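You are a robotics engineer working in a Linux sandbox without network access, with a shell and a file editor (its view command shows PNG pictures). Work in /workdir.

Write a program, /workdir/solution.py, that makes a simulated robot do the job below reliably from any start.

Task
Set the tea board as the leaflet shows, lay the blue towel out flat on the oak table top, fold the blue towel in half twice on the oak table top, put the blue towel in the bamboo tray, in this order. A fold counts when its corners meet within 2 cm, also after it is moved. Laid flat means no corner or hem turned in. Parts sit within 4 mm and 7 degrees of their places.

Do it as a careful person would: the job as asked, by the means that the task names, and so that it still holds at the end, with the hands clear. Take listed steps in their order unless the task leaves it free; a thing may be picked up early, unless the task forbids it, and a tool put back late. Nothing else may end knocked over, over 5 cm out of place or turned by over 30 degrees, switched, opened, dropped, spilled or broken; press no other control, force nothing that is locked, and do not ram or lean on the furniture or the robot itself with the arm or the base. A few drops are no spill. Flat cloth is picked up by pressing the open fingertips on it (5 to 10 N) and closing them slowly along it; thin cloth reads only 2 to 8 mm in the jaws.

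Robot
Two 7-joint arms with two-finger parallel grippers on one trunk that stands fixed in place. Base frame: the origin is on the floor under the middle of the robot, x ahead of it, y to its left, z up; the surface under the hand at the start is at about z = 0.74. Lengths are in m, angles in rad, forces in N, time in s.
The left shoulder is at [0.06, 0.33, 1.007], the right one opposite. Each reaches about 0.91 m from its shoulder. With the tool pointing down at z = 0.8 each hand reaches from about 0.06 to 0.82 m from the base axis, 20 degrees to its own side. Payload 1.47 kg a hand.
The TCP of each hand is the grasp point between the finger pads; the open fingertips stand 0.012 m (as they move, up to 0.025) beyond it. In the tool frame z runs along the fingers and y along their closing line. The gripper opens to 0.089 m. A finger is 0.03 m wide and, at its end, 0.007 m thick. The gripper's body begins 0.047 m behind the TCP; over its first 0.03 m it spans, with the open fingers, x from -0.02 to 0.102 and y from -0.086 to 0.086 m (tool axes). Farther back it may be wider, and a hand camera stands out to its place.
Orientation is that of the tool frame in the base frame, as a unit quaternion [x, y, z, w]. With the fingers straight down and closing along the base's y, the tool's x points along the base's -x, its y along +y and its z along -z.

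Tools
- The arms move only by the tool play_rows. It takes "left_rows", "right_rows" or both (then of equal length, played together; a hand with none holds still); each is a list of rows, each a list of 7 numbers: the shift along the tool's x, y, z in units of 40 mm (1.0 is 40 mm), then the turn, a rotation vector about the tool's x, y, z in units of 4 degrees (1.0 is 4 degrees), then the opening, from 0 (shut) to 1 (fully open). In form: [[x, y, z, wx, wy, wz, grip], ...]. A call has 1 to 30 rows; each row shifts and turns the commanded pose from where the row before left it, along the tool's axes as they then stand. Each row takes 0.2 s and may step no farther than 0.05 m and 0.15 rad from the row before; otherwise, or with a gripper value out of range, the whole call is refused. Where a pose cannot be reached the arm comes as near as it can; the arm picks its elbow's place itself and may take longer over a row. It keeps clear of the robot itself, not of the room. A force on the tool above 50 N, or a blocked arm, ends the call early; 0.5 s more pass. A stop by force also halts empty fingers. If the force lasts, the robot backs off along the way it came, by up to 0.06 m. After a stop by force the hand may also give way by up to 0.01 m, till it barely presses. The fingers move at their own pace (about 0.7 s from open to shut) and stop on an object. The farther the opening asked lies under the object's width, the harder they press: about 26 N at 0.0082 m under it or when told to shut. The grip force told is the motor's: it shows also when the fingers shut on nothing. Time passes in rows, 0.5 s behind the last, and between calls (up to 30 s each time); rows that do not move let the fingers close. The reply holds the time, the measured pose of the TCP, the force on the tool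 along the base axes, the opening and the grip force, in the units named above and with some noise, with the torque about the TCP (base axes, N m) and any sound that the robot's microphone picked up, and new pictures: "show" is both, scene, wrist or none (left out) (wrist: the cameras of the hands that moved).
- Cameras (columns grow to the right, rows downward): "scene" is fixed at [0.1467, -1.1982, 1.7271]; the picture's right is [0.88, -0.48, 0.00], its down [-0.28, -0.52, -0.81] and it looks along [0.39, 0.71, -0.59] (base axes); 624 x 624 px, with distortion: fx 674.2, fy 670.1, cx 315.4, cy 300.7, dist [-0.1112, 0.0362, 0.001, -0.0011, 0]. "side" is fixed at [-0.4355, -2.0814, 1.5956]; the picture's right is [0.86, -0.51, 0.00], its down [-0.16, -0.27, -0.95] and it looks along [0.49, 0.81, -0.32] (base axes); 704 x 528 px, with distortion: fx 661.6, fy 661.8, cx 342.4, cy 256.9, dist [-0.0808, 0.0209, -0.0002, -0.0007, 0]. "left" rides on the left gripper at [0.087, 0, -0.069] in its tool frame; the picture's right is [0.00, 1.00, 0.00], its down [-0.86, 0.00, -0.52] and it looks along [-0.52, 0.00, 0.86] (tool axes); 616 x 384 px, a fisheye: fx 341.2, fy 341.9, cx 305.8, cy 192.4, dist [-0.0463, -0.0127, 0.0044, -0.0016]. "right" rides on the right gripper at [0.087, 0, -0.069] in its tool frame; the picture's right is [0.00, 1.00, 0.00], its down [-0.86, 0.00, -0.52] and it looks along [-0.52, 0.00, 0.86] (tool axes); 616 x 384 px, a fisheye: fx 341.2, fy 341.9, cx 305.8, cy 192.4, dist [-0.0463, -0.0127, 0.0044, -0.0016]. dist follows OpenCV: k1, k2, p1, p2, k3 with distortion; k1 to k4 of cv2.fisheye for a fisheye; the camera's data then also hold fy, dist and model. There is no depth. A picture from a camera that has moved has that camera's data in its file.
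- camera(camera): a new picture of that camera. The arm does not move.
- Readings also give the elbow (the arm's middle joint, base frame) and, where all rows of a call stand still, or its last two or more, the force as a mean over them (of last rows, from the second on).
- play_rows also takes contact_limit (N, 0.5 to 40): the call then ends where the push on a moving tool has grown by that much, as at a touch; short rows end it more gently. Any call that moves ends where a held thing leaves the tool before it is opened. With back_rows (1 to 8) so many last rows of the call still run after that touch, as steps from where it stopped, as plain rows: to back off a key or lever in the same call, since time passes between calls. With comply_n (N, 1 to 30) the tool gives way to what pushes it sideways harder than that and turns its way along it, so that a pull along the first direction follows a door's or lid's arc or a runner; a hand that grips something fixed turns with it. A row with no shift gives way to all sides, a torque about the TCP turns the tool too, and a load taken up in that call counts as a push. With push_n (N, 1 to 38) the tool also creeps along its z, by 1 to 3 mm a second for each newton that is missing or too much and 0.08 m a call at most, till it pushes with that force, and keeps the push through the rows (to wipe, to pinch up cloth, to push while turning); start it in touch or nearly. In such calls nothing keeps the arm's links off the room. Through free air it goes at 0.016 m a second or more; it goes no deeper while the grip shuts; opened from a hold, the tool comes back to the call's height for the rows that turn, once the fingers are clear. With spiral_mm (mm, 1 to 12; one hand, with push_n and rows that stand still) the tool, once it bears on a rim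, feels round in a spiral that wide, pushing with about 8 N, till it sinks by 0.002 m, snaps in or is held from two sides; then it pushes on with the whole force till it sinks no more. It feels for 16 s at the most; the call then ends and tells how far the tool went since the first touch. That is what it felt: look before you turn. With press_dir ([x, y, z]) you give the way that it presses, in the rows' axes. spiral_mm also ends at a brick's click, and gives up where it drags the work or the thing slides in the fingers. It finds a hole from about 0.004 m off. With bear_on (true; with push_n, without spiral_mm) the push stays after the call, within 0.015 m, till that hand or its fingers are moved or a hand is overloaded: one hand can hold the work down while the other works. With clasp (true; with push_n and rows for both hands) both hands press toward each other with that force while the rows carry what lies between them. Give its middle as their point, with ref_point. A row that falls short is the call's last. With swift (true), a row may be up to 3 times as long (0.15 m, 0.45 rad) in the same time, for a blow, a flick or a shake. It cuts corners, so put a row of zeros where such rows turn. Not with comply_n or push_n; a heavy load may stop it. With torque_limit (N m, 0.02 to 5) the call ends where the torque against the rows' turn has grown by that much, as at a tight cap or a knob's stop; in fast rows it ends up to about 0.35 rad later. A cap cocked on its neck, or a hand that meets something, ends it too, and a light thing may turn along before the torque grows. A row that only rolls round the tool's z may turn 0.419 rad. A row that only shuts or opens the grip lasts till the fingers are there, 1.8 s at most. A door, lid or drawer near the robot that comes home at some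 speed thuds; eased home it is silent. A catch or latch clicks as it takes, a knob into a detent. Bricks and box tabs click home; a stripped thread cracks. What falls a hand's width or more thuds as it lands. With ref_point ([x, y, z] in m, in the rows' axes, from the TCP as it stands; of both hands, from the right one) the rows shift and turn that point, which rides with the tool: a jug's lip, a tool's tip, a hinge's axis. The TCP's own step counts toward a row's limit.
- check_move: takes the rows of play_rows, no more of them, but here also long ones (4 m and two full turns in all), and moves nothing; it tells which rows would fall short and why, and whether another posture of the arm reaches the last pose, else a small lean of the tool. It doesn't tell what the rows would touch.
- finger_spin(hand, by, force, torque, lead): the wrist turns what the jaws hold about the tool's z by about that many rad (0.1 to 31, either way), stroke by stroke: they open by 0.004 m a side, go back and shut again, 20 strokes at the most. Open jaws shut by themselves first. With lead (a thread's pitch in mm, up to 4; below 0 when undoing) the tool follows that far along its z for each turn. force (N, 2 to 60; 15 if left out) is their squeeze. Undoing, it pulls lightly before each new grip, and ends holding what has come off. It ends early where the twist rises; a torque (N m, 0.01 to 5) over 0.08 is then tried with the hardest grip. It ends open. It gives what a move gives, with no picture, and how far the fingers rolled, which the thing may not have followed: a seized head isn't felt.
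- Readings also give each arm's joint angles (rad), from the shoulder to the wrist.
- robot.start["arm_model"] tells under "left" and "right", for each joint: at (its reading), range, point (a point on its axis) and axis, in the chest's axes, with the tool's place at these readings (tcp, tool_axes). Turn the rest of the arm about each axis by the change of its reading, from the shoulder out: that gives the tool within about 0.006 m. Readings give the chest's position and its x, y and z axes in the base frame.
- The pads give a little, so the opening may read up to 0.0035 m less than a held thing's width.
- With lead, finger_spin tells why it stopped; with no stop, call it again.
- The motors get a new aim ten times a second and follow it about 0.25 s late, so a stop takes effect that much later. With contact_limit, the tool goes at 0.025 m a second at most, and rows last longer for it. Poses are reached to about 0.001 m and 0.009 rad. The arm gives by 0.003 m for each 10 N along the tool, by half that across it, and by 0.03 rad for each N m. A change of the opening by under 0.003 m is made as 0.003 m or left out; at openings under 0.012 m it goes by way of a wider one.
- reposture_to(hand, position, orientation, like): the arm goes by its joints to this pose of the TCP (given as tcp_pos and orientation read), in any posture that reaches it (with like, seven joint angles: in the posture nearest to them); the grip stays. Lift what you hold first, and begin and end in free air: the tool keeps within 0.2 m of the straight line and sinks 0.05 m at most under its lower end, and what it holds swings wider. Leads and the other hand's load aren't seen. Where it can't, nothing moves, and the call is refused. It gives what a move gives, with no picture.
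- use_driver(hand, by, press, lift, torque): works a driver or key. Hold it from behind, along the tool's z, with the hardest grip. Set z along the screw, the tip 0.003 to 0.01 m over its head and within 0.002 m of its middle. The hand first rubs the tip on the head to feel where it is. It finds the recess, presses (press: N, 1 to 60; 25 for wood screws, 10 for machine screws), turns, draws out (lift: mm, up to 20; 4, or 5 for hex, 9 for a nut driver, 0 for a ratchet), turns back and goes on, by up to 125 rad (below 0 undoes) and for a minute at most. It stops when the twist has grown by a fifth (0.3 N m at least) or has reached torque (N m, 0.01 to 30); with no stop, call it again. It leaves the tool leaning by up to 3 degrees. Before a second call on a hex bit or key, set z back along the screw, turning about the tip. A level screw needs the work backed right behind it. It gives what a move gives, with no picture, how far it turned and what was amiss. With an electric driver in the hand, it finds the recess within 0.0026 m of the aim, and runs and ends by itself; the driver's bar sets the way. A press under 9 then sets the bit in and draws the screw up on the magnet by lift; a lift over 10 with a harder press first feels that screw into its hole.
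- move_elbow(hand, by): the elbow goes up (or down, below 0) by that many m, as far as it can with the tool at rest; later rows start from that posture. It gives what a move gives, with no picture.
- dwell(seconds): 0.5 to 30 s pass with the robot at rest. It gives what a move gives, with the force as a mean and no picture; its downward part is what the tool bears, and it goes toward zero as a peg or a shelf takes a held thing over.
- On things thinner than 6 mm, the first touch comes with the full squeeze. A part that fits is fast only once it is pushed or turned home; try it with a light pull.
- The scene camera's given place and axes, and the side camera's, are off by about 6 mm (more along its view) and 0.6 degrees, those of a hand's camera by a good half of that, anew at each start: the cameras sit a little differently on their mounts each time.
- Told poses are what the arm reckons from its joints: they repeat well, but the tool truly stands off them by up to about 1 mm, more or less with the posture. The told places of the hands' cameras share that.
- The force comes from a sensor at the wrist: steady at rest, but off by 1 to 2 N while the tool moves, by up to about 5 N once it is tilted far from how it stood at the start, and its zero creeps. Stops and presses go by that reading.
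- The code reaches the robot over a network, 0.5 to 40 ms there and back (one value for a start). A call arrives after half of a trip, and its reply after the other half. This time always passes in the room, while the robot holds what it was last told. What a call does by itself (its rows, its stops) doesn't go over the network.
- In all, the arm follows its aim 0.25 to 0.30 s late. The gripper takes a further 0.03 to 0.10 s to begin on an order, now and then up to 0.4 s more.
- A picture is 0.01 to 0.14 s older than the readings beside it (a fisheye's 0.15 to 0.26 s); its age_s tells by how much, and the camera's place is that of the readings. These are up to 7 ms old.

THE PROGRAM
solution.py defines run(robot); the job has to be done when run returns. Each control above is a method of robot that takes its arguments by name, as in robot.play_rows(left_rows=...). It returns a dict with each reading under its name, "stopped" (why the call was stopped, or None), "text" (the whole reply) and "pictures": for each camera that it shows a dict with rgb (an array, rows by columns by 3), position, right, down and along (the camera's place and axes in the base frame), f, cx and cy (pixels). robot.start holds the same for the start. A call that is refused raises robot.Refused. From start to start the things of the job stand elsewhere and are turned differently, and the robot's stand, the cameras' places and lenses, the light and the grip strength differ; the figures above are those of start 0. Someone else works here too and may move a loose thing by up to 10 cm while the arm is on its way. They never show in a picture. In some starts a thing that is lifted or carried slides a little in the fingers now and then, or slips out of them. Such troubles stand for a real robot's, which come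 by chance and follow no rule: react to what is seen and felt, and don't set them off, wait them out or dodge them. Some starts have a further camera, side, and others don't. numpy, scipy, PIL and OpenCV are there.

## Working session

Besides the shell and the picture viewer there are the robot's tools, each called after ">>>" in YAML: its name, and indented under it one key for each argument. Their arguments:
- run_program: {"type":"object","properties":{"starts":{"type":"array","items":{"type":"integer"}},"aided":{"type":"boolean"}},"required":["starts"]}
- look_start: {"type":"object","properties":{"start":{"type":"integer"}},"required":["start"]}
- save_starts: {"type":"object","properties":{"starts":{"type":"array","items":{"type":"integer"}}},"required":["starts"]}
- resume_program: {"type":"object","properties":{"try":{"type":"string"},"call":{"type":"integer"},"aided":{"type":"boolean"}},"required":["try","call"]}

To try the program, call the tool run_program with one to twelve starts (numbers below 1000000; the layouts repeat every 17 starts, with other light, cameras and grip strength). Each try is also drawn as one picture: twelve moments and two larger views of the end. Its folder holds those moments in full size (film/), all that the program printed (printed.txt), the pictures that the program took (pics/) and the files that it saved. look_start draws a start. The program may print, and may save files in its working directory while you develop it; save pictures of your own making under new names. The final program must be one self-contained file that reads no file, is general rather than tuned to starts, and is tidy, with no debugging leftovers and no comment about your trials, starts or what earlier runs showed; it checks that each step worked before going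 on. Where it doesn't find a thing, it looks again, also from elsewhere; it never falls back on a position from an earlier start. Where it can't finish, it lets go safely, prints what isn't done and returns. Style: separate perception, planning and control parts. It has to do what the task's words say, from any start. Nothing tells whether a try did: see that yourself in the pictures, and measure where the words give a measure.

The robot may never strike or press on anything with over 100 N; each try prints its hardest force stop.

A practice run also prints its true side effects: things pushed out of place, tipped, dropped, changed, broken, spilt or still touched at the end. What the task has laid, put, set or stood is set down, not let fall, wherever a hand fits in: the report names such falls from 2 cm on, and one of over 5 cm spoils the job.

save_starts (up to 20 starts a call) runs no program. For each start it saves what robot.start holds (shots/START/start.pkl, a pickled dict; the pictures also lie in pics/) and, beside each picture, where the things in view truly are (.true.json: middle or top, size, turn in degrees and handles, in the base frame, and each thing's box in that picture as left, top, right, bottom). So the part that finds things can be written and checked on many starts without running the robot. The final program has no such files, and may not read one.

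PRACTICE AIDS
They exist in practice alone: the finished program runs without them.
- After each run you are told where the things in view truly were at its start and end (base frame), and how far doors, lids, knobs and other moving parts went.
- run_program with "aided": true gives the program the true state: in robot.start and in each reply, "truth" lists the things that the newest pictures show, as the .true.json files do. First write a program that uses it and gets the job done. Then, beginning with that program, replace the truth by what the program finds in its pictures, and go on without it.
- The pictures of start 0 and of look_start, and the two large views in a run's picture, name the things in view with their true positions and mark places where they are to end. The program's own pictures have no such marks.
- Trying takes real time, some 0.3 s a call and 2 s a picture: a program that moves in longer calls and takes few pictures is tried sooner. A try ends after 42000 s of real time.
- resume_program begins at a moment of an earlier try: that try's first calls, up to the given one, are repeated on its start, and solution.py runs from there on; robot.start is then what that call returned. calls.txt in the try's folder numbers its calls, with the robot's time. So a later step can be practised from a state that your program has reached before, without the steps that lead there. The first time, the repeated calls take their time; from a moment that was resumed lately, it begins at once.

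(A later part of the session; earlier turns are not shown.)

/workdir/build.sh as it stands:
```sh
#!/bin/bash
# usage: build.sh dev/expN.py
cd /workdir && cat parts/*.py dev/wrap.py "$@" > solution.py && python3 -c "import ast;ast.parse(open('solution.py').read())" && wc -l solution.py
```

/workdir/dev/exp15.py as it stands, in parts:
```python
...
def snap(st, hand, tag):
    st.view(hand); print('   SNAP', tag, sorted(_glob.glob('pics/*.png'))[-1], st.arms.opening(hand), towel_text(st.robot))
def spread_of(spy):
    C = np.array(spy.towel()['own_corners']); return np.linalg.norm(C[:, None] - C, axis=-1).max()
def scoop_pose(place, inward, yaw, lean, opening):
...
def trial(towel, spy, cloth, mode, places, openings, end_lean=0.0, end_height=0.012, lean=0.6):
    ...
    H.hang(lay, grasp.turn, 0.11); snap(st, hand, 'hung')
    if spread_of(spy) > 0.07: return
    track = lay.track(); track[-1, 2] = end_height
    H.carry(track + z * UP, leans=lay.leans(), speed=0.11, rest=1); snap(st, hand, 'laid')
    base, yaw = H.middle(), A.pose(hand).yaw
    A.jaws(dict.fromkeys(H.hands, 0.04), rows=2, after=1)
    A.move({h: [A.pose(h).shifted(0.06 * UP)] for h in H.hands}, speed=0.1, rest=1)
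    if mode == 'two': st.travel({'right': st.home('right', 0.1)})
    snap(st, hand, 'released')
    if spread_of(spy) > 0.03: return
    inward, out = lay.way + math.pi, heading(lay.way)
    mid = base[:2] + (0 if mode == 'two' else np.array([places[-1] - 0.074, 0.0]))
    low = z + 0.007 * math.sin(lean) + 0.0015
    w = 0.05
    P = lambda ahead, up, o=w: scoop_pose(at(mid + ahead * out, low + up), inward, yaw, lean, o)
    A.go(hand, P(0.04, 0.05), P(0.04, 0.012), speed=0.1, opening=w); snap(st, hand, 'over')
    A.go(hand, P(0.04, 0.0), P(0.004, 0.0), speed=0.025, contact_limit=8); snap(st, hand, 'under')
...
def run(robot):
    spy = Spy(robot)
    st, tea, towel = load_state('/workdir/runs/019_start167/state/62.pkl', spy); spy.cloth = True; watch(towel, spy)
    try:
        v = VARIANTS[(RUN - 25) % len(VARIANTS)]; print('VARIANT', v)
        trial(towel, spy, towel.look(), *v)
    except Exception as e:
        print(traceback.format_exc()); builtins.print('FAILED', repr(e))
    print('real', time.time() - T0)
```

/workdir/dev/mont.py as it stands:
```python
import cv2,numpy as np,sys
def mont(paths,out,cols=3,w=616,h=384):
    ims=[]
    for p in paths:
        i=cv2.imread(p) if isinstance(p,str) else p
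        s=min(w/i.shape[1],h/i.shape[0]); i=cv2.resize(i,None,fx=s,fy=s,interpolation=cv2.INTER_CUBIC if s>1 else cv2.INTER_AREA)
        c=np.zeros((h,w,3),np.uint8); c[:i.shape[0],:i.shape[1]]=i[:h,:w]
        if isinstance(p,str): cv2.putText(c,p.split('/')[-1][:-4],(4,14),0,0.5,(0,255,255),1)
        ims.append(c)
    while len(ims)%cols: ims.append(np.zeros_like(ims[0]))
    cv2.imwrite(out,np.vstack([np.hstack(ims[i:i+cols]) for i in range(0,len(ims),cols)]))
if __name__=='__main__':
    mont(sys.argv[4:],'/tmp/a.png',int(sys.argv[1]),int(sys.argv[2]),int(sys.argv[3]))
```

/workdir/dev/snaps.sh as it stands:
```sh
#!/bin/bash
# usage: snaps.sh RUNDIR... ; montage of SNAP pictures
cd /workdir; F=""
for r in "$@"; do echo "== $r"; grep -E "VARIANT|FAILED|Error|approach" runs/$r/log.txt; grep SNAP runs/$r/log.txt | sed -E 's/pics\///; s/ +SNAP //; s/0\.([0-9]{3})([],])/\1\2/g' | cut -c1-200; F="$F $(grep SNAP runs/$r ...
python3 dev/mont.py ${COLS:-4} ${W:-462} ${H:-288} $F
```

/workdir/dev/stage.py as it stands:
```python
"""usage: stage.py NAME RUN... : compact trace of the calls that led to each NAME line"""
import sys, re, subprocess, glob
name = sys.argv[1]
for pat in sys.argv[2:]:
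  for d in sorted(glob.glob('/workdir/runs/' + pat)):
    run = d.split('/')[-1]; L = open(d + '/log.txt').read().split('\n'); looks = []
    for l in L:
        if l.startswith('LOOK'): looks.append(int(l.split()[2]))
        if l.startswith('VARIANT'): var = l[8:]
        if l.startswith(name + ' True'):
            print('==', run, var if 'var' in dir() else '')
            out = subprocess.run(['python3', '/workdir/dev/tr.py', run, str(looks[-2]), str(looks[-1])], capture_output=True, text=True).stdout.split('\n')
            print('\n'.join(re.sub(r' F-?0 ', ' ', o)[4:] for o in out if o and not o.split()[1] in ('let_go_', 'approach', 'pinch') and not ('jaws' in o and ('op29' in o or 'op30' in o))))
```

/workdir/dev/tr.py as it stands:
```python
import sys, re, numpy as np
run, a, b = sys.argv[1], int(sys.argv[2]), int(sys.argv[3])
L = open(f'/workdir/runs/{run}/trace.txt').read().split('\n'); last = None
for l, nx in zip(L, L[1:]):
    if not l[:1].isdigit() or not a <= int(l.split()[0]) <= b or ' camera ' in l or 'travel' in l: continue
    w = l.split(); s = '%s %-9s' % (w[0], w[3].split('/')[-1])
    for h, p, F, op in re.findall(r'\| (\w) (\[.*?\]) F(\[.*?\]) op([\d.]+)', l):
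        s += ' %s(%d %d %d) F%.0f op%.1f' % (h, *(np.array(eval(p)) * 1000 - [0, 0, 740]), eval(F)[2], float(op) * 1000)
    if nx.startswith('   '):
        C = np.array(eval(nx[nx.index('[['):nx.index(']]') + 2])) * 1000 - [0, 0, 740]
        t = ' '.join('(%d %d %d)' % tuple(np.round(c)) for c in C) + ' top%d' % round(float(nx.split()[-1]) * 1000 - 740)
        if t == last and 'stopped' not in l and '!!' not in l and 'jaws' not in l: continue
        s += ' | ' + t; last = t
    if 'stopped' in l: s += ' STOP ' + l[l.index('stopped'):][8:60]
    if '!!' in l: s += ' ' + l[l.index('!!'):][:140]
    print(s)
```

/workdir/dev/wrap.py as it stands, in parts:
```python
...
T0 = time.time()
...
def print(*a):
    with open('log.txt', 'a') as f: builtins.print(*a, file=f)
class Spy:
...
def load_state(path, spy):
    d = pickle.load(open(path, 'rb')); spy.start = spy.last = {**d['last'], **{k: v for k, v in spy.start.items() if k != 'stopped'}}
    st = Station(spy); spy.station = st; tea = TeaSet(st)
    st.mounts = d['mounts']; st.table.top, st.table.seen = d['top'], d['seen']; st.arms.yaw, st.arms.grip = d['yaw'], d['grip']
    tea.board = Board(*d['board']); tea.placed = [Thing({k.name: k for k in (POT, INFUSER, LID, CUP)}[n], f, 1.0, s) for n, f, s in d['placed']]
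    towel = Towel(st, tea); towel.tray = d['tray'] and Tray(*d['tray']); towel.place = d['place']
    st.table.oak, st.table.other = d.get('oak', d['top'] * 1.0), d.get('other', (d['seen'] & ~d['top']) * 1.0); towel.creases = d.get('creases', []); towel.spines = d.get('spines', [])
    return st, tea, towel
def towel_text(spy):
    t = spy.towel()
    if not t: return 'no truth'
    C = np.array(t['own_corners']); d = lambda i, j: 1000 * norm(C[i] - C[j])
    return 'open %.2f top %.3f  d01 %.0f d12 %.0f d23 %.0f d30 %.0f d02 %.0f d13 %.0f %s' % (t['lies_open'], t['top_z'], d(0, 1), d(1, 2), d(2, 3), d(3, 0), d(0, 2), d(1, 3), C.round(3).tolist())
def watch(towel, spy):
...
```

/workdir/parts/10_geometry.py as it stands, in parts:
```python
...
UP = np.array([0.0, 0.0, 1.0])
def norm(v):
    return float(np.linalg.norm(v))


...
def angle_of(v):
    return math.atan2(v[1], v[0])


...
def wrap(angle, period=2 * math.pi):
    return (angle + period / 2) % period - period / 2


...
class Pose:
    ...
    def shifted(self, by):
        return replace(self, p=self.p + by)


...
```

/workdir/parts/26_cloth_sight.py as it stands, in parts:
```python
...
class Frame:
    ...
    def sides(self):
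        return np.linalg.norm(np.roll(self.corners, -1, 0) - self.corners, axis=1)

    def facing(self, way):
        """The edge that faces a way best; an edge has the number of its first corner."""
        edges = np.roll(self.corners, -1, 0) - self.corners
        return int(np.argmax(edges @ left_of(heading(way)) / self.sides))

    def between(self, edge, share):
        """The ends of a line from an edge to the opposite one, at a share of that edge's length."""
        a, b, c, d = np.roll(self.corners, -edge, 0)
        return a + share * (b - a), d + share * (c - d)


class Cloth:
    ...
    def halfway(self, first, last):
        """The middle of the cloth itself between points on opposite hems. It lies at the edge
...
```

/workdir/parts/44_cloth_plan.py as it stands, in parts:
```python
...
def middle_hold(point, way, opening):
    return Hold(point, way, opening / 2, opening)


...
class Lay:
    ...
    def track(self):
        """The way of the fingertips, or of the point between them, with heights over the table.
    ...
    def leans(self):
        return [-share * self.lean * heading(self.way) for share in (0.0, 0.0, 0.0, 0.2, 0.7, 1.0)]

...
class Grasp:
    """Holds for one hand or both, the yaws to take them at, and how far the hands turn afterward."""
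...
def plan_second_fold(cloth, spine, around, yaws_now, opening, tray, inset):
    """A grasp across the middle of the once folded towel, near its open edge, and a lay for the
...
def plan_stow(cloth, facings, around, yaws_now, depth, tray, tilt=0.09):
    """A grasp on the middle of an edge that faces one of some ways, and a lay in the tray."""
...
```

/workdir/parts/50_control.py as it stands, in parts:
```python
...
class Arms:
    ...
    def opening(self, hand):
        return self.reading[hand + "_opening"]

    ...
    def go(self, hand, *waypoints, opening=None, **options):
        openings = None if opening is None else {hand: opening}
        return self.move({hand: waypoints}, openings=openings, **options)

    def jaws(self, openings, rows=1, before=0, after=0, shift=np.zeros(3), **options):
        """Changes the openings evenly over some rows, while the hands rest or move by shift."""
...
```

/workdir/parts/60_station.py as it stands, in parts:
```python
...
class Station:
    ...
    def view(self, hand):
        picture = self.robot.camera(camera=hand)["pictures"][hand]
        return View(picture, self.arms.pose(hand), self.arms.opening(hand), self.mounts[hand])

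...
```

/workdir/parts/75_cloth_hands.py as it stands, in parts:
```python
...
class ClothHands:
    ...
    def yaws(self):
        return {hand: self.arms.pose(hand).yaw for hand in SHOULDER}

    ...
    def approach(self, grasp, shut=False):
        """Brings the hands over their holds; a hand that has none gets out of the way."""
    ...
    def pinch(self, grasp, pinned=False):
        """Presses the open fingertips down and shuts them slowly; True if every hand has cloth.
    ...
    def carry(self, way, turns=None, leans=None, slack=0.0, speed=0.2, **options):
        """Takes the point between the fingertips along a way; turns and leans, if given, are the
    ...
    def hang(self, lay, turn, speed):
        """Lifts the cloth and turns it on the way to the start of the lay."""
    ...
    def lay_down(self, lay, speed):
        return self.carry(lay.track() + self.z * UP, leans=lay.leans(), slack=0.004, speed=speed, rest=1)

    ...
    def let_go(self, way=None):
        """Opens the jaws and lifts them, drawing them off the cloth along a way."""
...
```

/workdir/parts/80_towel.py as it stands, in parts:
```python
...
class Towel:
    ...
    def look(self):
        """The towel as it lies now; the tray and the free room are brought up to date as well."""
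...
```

View /tmp/a.png

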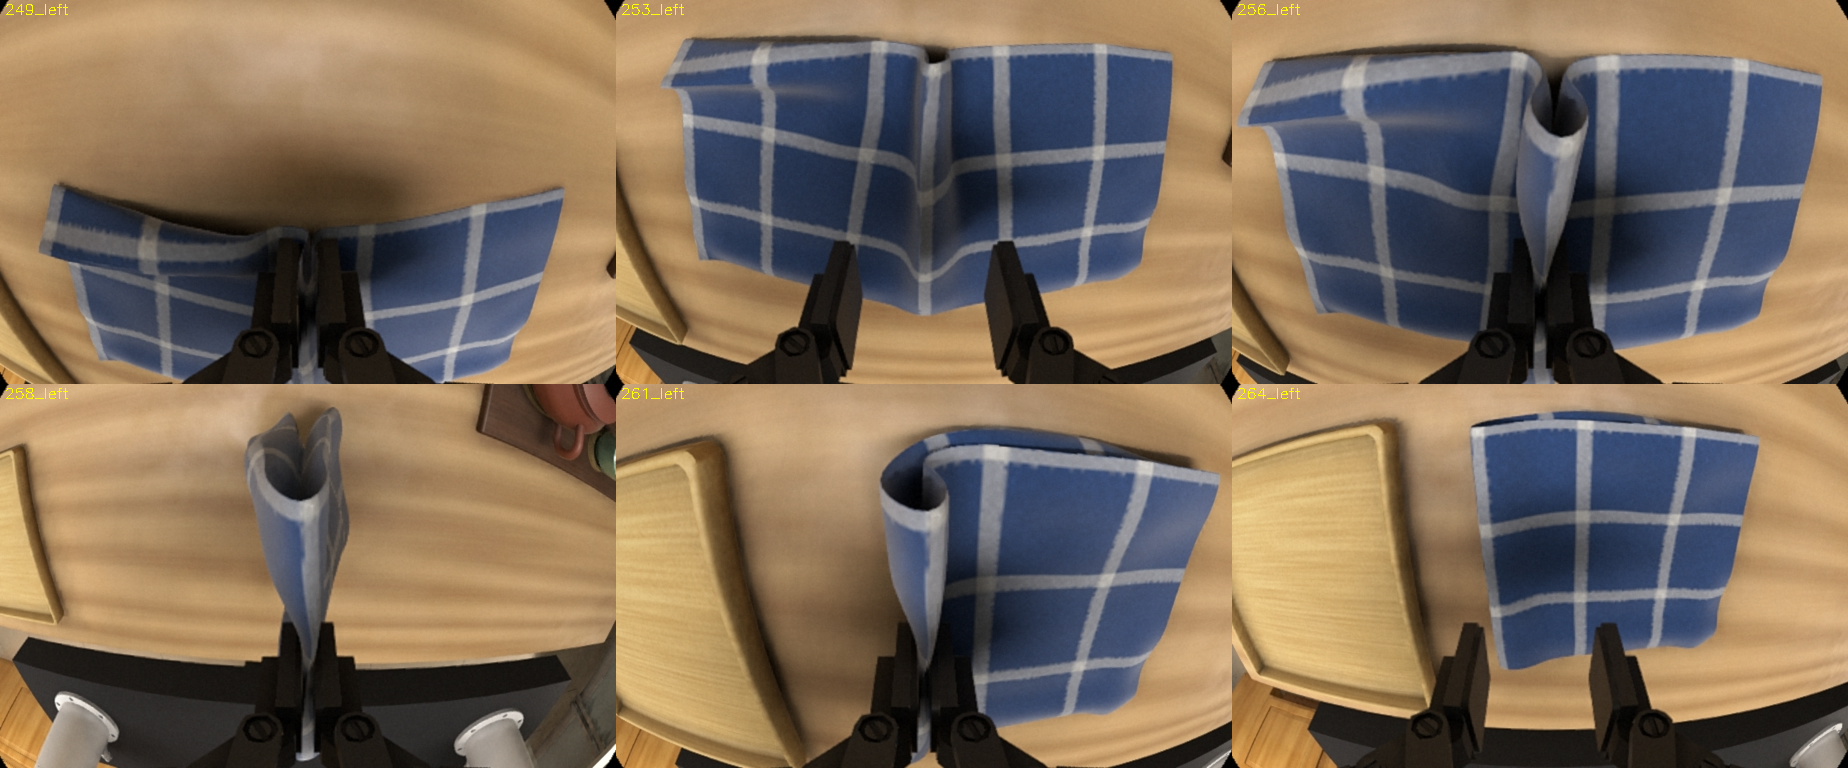

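```bash
cd /workdir
cat > dev/exp16.py <<'EOF'
RUN = int(os.getcwd().split('/')[-1].split('_')[0]) if os.getcwd().split('/')[-1][:3].isdigit() else 0
def snap(st, hand, tag):
    st.view(hand); print('   SNAP', tag, sorted(_glob.glob('pics/*.png'))[-1], st.arms.opening(hand), towel_text(st.robot))
def spread_of(spy):
    C = np.array(spy.towel()['own_corners']); return np.linalg.norm(C[:, None] - C, axis=-1).max()
def hold_for(cloth, from_spine, opening):
    frame = cloth.frame; edge = (frame.facing(0.0) + 3) % 4
    a, b = frame.between(edge, 1 - from_spine / frame.sides[edge])
    return middle_hold(cloth.halfway(a, b), angle_of(b - a), opening)
def trial(towel, spy, cloth, place, hover, slope, depth, tilt):
    st, H, A, z = towel.station, towel.hands, towel.arms, towel.z
    grasp, lay = plan_second_fold(cloth, 0.0, towel.around, H.yaws(), 0.06, towel.tray, 0.06)
    hand = 'left'; lay.held = 0.026 - hover
    holds = [hold_for(cloth, 0.018, 0.062), hold_for(cloth, place, 0.05)]
    yaw_of = lambda hold, near: near + wrap(hold.inward + math.pi / 2 - near, math.pi)
    grasp = Grasp({hand: holds[0]}, {hand: yaw_of(holds[0], math.pi)}, grasp.turn, 0.0)
    H.approach(grasp); H.pinch(grasp)
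    A.jaws({hand: 0.025}, rows=2, shift=0.004 * UP); A.go(hand, A.pose(hand).shifted(0.04 * UP), speed=0.1)
    pose = holds[1].pose(grasp.yaws[hand], z)
    A.go(hand, pose.shifted(0.045 * UP), opening=holds[1].opening, speed=0.1, rest=2)
    A.go(hand, pose.shifted(hover * UP), speed=0.05); A.jaws({hand: 0.0}, rows=6, after=2)
    snap(st, hand, 'pinched')
    H.hang(lay, grasp.turn, 0.11)
    dip = np.array([-slope, 0.0]); track = lay.track() + z * UP
    H.carry([track[0] + 0.3 * slope * 0.15 * UP], leans=[dip], speed=0.11); snap(st, hand, 'hung')
    shares = (1, 1, 1, 1, 0.5, 0)
    H.carry([p + 0.02 * slope * s * UP for p, s in zip(track, shares)], leans=[l + s * dip for l, s in zip(lay.leans(), shares)], speed=0.11, rest=1); snap(st, hand, 'laid')
    H.let_go(lay.way); snap(st, hand, 'released')
    towel.place = lay.middle; cloth = towel.look()
    grasp, lay2 = plan_stow(cloth, [lay.way], towel.around, H.yaws(), depth, towel.tray, tilt)
    H.approach(grasp); snap(st, hand, 'over'); print('pinch', H.pinch(grasp, True)); snap(st, hand, 'shut')
    H.hang(lay2, grasp.turn, 0.11); snap(st, hand, 'hung2')
    H.lay_down(lay2, 0.11); snap(st, hand, 'laid2')
    H.let_go(lay2.way); snap(st, hand, 'done')
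VARIANTS = [(0.088, 0.009, 0.25, 0.047, 0.02)]
def run(robot):
    spy = Spy(robot)
    st, tea, towel = load_state('/workdir/runs/019_start167/state/62.pkl', spy); spy.cloth = True; watch(towel, spy)
    try:
        v = VARIANTS[(RUN - 26) % len(VARIANTS)]; print('VARIANT', v)
        trial(towel, spy, towel.look(), *v)
    except Exception as e:
        print(traceback.format_exc()); builtins.print('FAILED', repr(e))
    print('real', time.time() - T0)
EOF
./build.sh dev/exp16.py
```

```text
2187 solution.py
```

>>> resume_program:
  try: "019_start167"
  call: 200
  aided: true

```text
start 167: the program ran to its end; ended at 422 s after 37 calls; force stops 0; side effects: none; picture: runs/026_start167/film.png
truly, at the start (base frame, m): tea board middle [0.543, -0.286, 0.748], turned -97.0 degrees; clay teapot middle [0.347, -0.382, 0.772], turned -90.0 degrees; tea infuser middle [0.476, -0.091, 0.759], turned 125.0 degrees; teapot lid middle [0.388, -0.274, 0.756], turned -62.0 degrees; tea cup middle [0.343, -0.135, 0.76], turned 107.0 degrees; tea cup middle [0.357, -0.026, 0.76], turned 153.0 degrees; tea cup middle [0.3, -0.286, 0.76], turned -10.0 degrees; tea cup middle [0.381, -0.467, 0.76], turned 6.0 degrees; blue towel middle [0.49, 0.079, 0.757], its own corners [[0.514, 0.137, 0.749], [0.532, 0.014, 0.741], [0.373, 0.009, 0.741], [0.468, 0.205, 0.741]], 31% lying open; oak table top top [0.565, 0.01, 0.74], turned -90.0 degrees; cloth tray top [0.38, 0.36, 0.745], turned -90.0 degrees; bamboo tray middle [0.38, 0.36, 0.751], turned -90.0 degrees; tea set leaflet middle [0.762, -0.204, 0.873], turned -88.0 degrees
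truly, at the end (base frame, m): tea board middle [0.543, -0.286, 0.748], turned -97.0 degrees; clay teapot middle [0.551, -0.219, 0.784], turned -97.0 degrees; tea infuser middle [0.552, -0.219, 0.799], turned 125.0 degrees; teapot lid middle [0.552, -0.219, 0.827], turned -62.0 degrees; tea cup middle [0.505, -0.304, 0.772], turned 107.0 degrees; tea cup middle [0.498, -0.371, 0.772], turned 153.0 degrees; tea cup middle [0.568, -0.377, 0.772], turned -17.0 degrees; tea cup middle [0.577, -0.312, 0.772], turned 6.0 degrees; blue towel middle [0.369, 0.341, 0.751], its own corners [[0.308, 0.267, 0.753], [0.305, 0.268, 0.755], [0.269, 0.304, 0.762], [0.301, 0.276, 0.746]], 27% lying open; oak table top top [0.565, 0.01, 0.74], turned -90.0 degrees; cloth tray top [0.38, 0.36, 0.745], turned -90.0 degrees; bamboo tray middle [0.38, 0.36, 0.751], turned -90.0 degrees
```

```bash
cd /workdir; COLS=3 W=616 H=384 dev/snaps.sh 026_start167; grep -E "LOOK|pinch " runs/026_start167/log.txt | cut -c1-150;  python3 dev/tr.py 026_start167 19 40 | cut -c1-150
```

```text
== 026_start167
VARIANT (0.088, 0.009, 0.25, 0.047, 0.02)
pinched 254_left.png 0.0035 open 0.44 top 0.777  d01 278 d12 4 d23 278 d30 10 d02 282 d13 274 [[386, 184, 741], [0.39, -094, 741], [389, -098, 742], [382, 0.18, 749]]
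hung 257_left.png 0.0035 open 0.07 top 0.930  d01 14 d12 16 d23 29 d30 17 d02 17 d13 30 [[328, -013, 779], [333, -026, 777], [0.32, -026, 787], [329, 002, 786]]
laid 259_left.png 0.0035 open 0.24 top 0.779  d01 6 d12 10 d23 16 d30 17 d02 8 d13 23 [[342, 059, 746], [343, 053, 747], [334, 058, 745], [334, 073, 741]]
released 262_left.png 0.0295 open 0.26 top 0.777  d01 6 d12 11 d23 16 d30 17 d02 9 d13 23 [[342, 059, 745], [343, 053, 747], [333, 058, 745], [334, 073, 741]]
over 267_left.png 0.0585 open 0.26 top 0.777  d01 6 d12 11 d23 16 d30 17 d02 9 d13 23 [[342, 059, 745], [343, 053, 747], [333, 058, 745], [334, 073, 741]]
shut 272_left.png 0.0088 open 0.21 top 0.783  d01 6 d12 8 d23 16 d30 17 d02 6 d13 22 [[332, 067, 745], [332, 061, 746], [326, 067, 746], [326, 082, 741]]
hung2 274_left.png 0.0045 open 0.09 top 0.892  d01 11 d12 52 d23 48 d30 21 d02 50 d13 32 [[318, 219, 741], [321, 208, 742], [288, 217, 781], [314, 239, 747]]
laid2 276_left.png 0.0045 open 0.25 top 0.776  d01 4 d12 50 d23 44 d30 13 d02 53 d13 13 [[308, 267, 753], [305, 268, 755], [0.27, 303, 762], [301, 276, 746]]
done 280_left.png 0.0305 open 0.27 top 0.775  d01 4 d12 51 d23 45 d30 13 d02 55 d13 13 [[308, 267, 753], [305, 268, 755], [269, 304, 762], [301, 276, 746]]
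LOOK call 2 t 359 real 7 area 0.50 whole 1 open 0 flat 0 sides [301 155 291 136] gaps [5 6 5 0] rag 5 | open 0.49 top 0.763  d01 296 d12 7 d23 296 d30
    pinch True 
LOOK call 23 t 401 real 407 area 0.27 whole 1 open 0 flat 0 sides [141 153 154 157] gaps [6 2 4 3] rag 4 | open 0.26 top 0.777  d01 6 d12 11 d23 16 d3
    pinch True 
pinch True
19 jaws      l(400 201 34) F-0 op29.5 | (342 59 5) (343 53 7) (333 58 5) (334 73 1) top37
27 touch_down l(412 191 25) F-0 op58.5 | (342 59 5) (342 53 6) (333 58 4) (334 73 1) top38
28 pinch     l(413 190 23) F6 op59.2 | (342 60 5) (343 54 7) (334 59 5) (334 73 1) top38
29 jaws      l(413 166 28) F6 op8.8 | (332 67 5) (332 61 6) (326 67 6) (326 82 1) top43
31 carry     l(379 211 161) F-0 op4.5 | (318 219 1) (322 208 2) (287 218 41) (314 239 7) top152
33 carry     l(381 400 45) F0 op4.5 | (308 267 13) (305 268 15) (270 303 22) (301 276 6) top36
35 jaws      l(381 400 45) F-0 op30.5 | (308 267 13) (305 268 15) (270 303 22) (301 276 6) top35
36 let_go    l(381 435 115) F-0 op30.5 | (308 267 13) (305 268 15) (269 304 22) (301 276 6) top35
```

View /tmp/a.png

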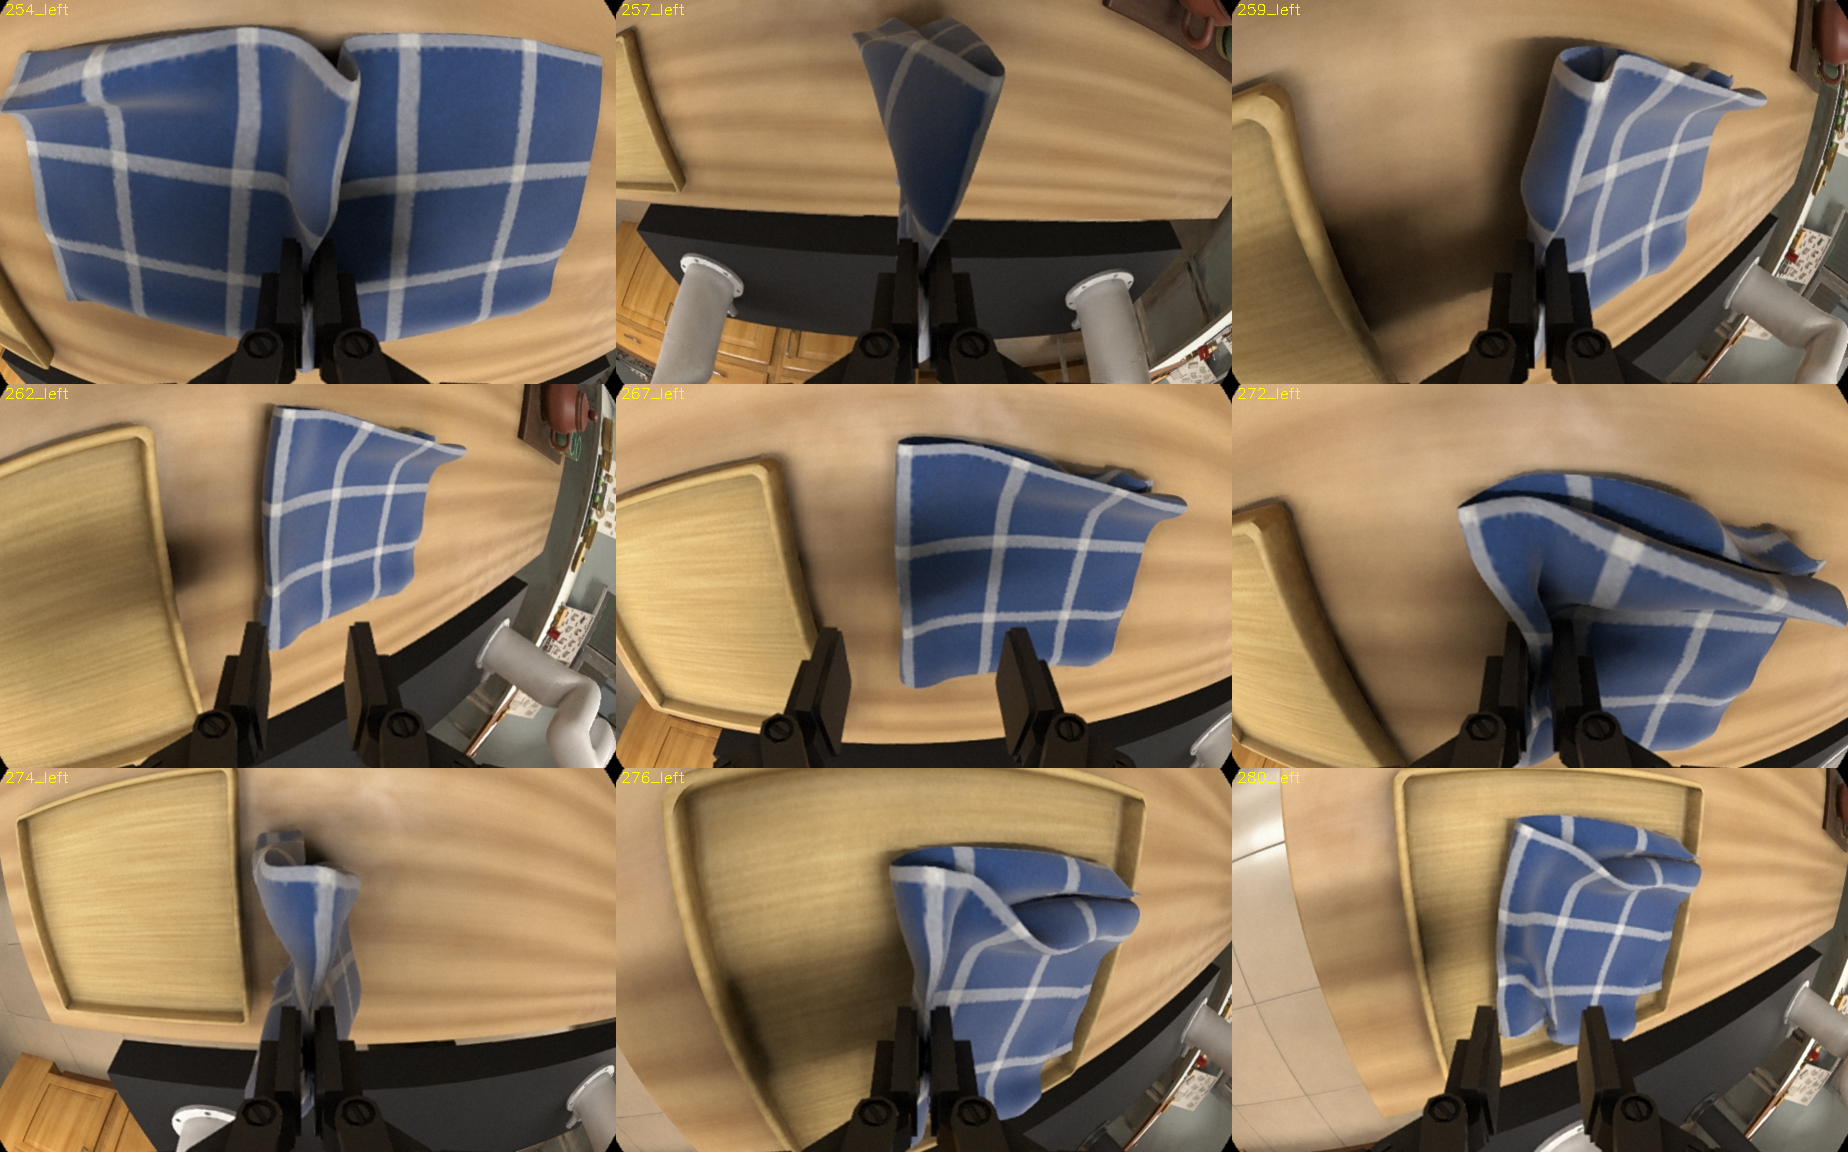

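```bash
cd /workdir
python3 dev/stage.py STOWED '021*' | cut -c1-150
```

```text
== 021_start210 [0.06, 0.07, 0.045] 0.045 E2
touch_down l(413 72 49) op57.1 | (353 68 9) (355 67 19) (333 79 2) (368 63 1) top47
touch_down l(412 72 26) F1 op57.1 | (353 68 12) (359 67 22) (333 79 2) (368 63 1) top47
jaws      l(413 94 27) F6 op8.5 | (367 69 13) (361 86 34) (358 67 1) (387 68 3) top46
carry     l(378 514 165) op4.8 | (324 498 158) (326 534 163) (371 397 16) (349 489 144) top181
carry     l(380 320 44) op4.8 | (328 305 31) (324 318 44) (330 353 6) (355 306 12) top57
let_go    l(379 285 114) op29.6 | (323 303 7) (323 302 16) (329 354 6) (347 292 6) top41
== 021_start248 [0.06, 0.06, 0.045] 0.045 E1
touch_down l(367 130 49) op57.3 | (357 49 3) (359 44 8) (342 64 11) (351 81 6) top37
jaws      l(392 126 27) F5 op8.0 | (368 53 12) (370 50 19) (357 78 25) (369 82 3) top37
carry     l(379 214 165) op6.7 | (316 248 141) (308 244 147) (326 245 163) (335 233 135) top168
carry     l(380 405 44) op6.5 | (313 420 6) (308 420 10) (327 431 27) (334 409 9) top48
let_go    l(379 439 114) op30.5 | (302 419 6) (296 418 13) (324 436 7) (327 420 7) top38
== 021_start267 [0.06, 0.06, 0.035] 0.045 E2
touch_down l(411 47 51) op47.3 | (352 36 1) (346 70 9) (342 77 1) (352 71 1) top36
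touch_down l(411 49 26) op47.3 | (352 36 1) (344 70 9) (342 77 1) (352 71 1) top37
jaws      l(412 66 28) F7 op8.0 | (372 55 26) (357 72 36) (343 72 1) (355 68 1) top47
carry     l(383 205 173) op2.7 | (421 199 177) (369 183 157) (343 69 1) (352 58 1) top183
carry     l(381 217 173) op2.7 | (420 222 177) (371 197 158) (343 69 1) (352 58 1) top184
carry     l(380 416 43) F2 op2.7 | (417 421 49) (371 393 41) (337 145 2) (323 181 1) top55
let_go    l(379 451 113) F2 op29.5 | (400 429 62) (360 437 31) (343 160 2) (327 197 1) top62
== 021_start288 [0.06, 0.07, 0.045] 0.035 E2
touch_down l(462 6 49) F1 op57.1 | (407 4 1) (408 14 15) (387 32 5) (416 19 1) top49
touch_down l(461 6 25) F1 op57.1 | (407 3 1) (411 12 16) (387 32 5) (416 19 1) top39
jaws      l(469 27 31) F8 op5.5 | (426 14 2) (426 17 37) (396 22 6) (431 20 7) top44
carry     l(431 158 162) op5.5 | (472 175 130) (467 129 167) (502 167 119) (467 173 137) top176
carry     l(429 163 162) op5.5 | (468 187 130) (470 140 167) (498 182 118) (463 183 137) top176
carry     l(431 354 45) F1 op5.5 | (472 359 7) (479 367 48) (497 358 10) (468 359 15) top54
let_go    l(431 389 115) F1 op29.5 | (480 358 6) (479 377 23) (498 357 10) (473 360 8) top41
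== 021_start309 [0.06, 0.06, 0.045] 0.045 E1
touch_down l(301 188 49) F-1 op56.3 | (285 262 1) (304 248 2) (291 244 2) (287 245 16) top26
jaws      l(327 190 27) F6 op5.1 | (296 253 20) (310 237 3) (302 220 1) (302 230 34) top37
carry     l(330 312 164) F-1 op4.8 | (400 340 143) (388 324 137) (225 365 32) (373 331 165) top173
carry     l(327 502 43) F-1 op4.8 | (389 524 6) (385 501 10) (229 409 27) (366 523 39) top48
let_go    l(326 537 113) F-1 op29.4 | (401 526 6) (391 499 6) (230 409 27) (374 532 10) top41
== 021_start325 [0.06, 0.06, 0.035] 0.035 E2
touch_down l(409 -5 50) F-1 op46.2 | (353 -8 1) (353 -10 7) (336 10 10) (344 18 2) top30
jaws      l(411 12 28) F6 op6.1 | (365 -14 6) (386 -6 20) (353 1 28) (346 12 7) top38
carry     l(337 421 173) F-1 op2.7 | (240 280 13) (302 412 166) (301 458 166) (250 268 13) top170
carry     l(330 457 173) op2.7 | (237 292 12) (295 449 167) (293 491 164) (248 280 12) top170
carry     l(331 253 44) F-1 op3.1 | (238 291 13) (303 241 30) (271 246 41) (248 280 13) top46
let_go    l(330 218 114) op29.9 | (238 291 10) (293 228 6) (265 243 8) (247 280 9) top27
== 021_start353 [0.06, 0.07, 0.045] 0.045 E2
touch_down l(495 4 49) F1 op57.1 | (417 35 1) (445 16 1) (409 19 5) (414 29 6) top36
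touch_down l(495 4 25) F1 op57.1 | (417 35 1) (445 16 1) (409 19 5) (414 29 6) top34
jaws      l(504 25 32) F9 op4.4 | (421 38 5) (457 21 10) (420 17 5) (425 30 6) top36
carry     l(479 463 163) op4.4 | (398 334 10) (434 445 145) (407 423 137) (398 447 140) top167
carry     l(481 268 45) F1 op4.4 | (407 316 6) (434 266 17) (406 249 7) (405 263 8) top60
let_go    l(481 234 115) F1 op30.3 | (406 318 7) (428 267 6) (393 253 9) (392 267 8) top58
== 021_start357 [0.06, 0.07, 0.045] 0.045 spine2
touch_down l(519 89 49) F1 op57.2 | (447 -31 1) (438 -35 14) (437 -29 2) (439 -34 2) top38
touch_down l(520 89 24) op57.2 | (447 -31 1) (437 -35 15) (437 -29 2) (439 -34 2) top40
jaws      l(517 64 27) F6 op3.2 | (447 -42 1) (437 -41 13) (438 -37 2) (439 -42 2) top40
carry     l(479 110 162) op3.2 | (437 72 1) (423 94 16) (418 132 13) (422 117 13) top167
carry     l(480 304 44) op3.2 | (431 146 33) (416 175 17) (409 180 7) (418 175 6) top48
== 021_start399 [0.06, 0.06, 0.035] 0.045 E2
touch_down l(412 -33 51) op46.4 | (341 -36 5) (354 -39 13) (341 -40 11) (340 -32 3) top25
touch_down l(412 -33 27) op46.4 | (341 -36 5) (354 -39 13) (341 -40 11) (340 -32 4) top25
jaws      l(415 -15 27) F6 op9.5 | (361 -36 19) (365 -32 30) (352 -39 32) (361 -36 6) top33
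carry     l(380 103 173) op1.9 | (370 -42 13) (343 33 22) (412 57 158) (367 -39 10) top166
carry     l(377 113 173) op1.9 | (371 -42 13) (347 62 16) (413 74 156) (368 -39 10) top166
carry     l(380 314 44) op1.9 | (355 27 16) (374 167 27) (443 299 24) (343 31 10) top50
let_go    l(379 349 114) op30.0 | (339 62 11) (365 198 14) (427 316 14) (334 65 2) top49
```

```bash
cd /workdir
cat parts/25_tray_sight.py | head -30; grep -n "def allowed_yaw" -B2 -A10 parts/40_plan.py;  grep -n "def hand_room" -A10 parts/40_plan.py; grep -n "def arm_stretch" -A6 parts/40_plan.py
```

```text
# ---------------------------------------------------------------- perception: the tray

TRAY_HALF, TRAY_RIM, TRAY_FLOOR = 0.1, 0.022, 0.005


@dataclass
class Tray:
    middle: np.ndarray
    yaw: float
    quality: float = 0.0

    def rim(self, count=30):
        """Points along the middle of the rim, and the ways out from them."""
        outs = np.repeat(turned(spokes(4), self.yaw), count, axis=0)
        along = np.tile(np.linspace(-1, 1, count), 4)[:, None] * turned(outs, math.pi / 2)
        return self.middle + TRAY_HALF * (outs + along), outs

    def beyond(self, points):
        """How far points lie outside the rim; negative inside."""
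        return np.max(abs(turned(np.asarray(points)[..., :2] - self.middle, -self.yaw)), -1) - TRAY_HALF


def rim_contrast(view, points, outs, z):
    """How much lighter wood is at points than beside them, where a wall would face the camera."""
    toward = np.sign(np.sum((view.place[:2] - points) * outs, -1, keepdims=True))
    (top, seen), (wall, seen_too) = (view.sample(at(points + toward * outs * by, z + TRAY_RIM)) for by in (0.0, 0.0055))
    wooden = (np.minimum(top[..., 2], wall[..., 2]) > -0.14) & (np.maximum(top[..., 1], wall[..., 1]) < 0.11)
    usable = seen & seen_too & (np.minimum(top[..., 2], wall[..., 2]) > -0.3)
    return np.tanh((top[..., 0] - wall[..., 0]) / 0.15) * (wooden & usable), usable
50-
51-
52:def allowed_yaw(hand, place, wish):
53-    return float(np.clip(wish, *yaw_range(hand, place)))
54-
55-
56-def easy_posture(hand, pose):
57-    """Rough joint angles for a pose, with the elbow up and no joint near its end."""
58-    bearing, stretch = angle_of(pose.p[:2] - SHOULDER[hand][:2]), arm_stretch(hand, pose)
59-    mirror = 1 if hand == "right" else -1
60-    return [mirror * bearing, 3.6 * stretch - 1.5, 0.0, 3.6 - 3.7 * stretch, 0.0, 1.2,
61-            float(np.clip(mirror * (bearing - pose.yaw) - math.pi, -2.9, 2.9))]
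62-
36:def hand_room(pose, opening, clutter):
37-    """The least distance between the hand and any of the points."""
38-    local = (clutter[np.linalg.norm(clutter[:, :2] - pose.p[:2], axis=1) < 0.22] - pose.p) @ pose.axes
39-    local[:, 1] = abs(local[:, 1])
40-    boxes = hand_boxes(opening)
41-    outside = np.maximum(boxes[:, 0] - local[:, None], local[:, None] - boxes[:, 1])
42-    gaps = np.linalg.norm(np.maximum(outside, 0), axis=-1) + np.minimum(outside.max(-1), 0)
43-    return float(gaps.min(initial=0.1))
44-
45-
46-def yaw_range(hand, place):
64:def arm_stretch(hand, pose):
65-    """How far the wrist is from the shoulder; the arm is straight at about 0.65."""
66-    along = pose.axes[:, 2]
67-    flange = pose.p - 0.247 * along - SHOULDER[hand]
68-    return norm(flange - 0.076 * unit(flange - (flange @ along) * along))
69-
70-
```

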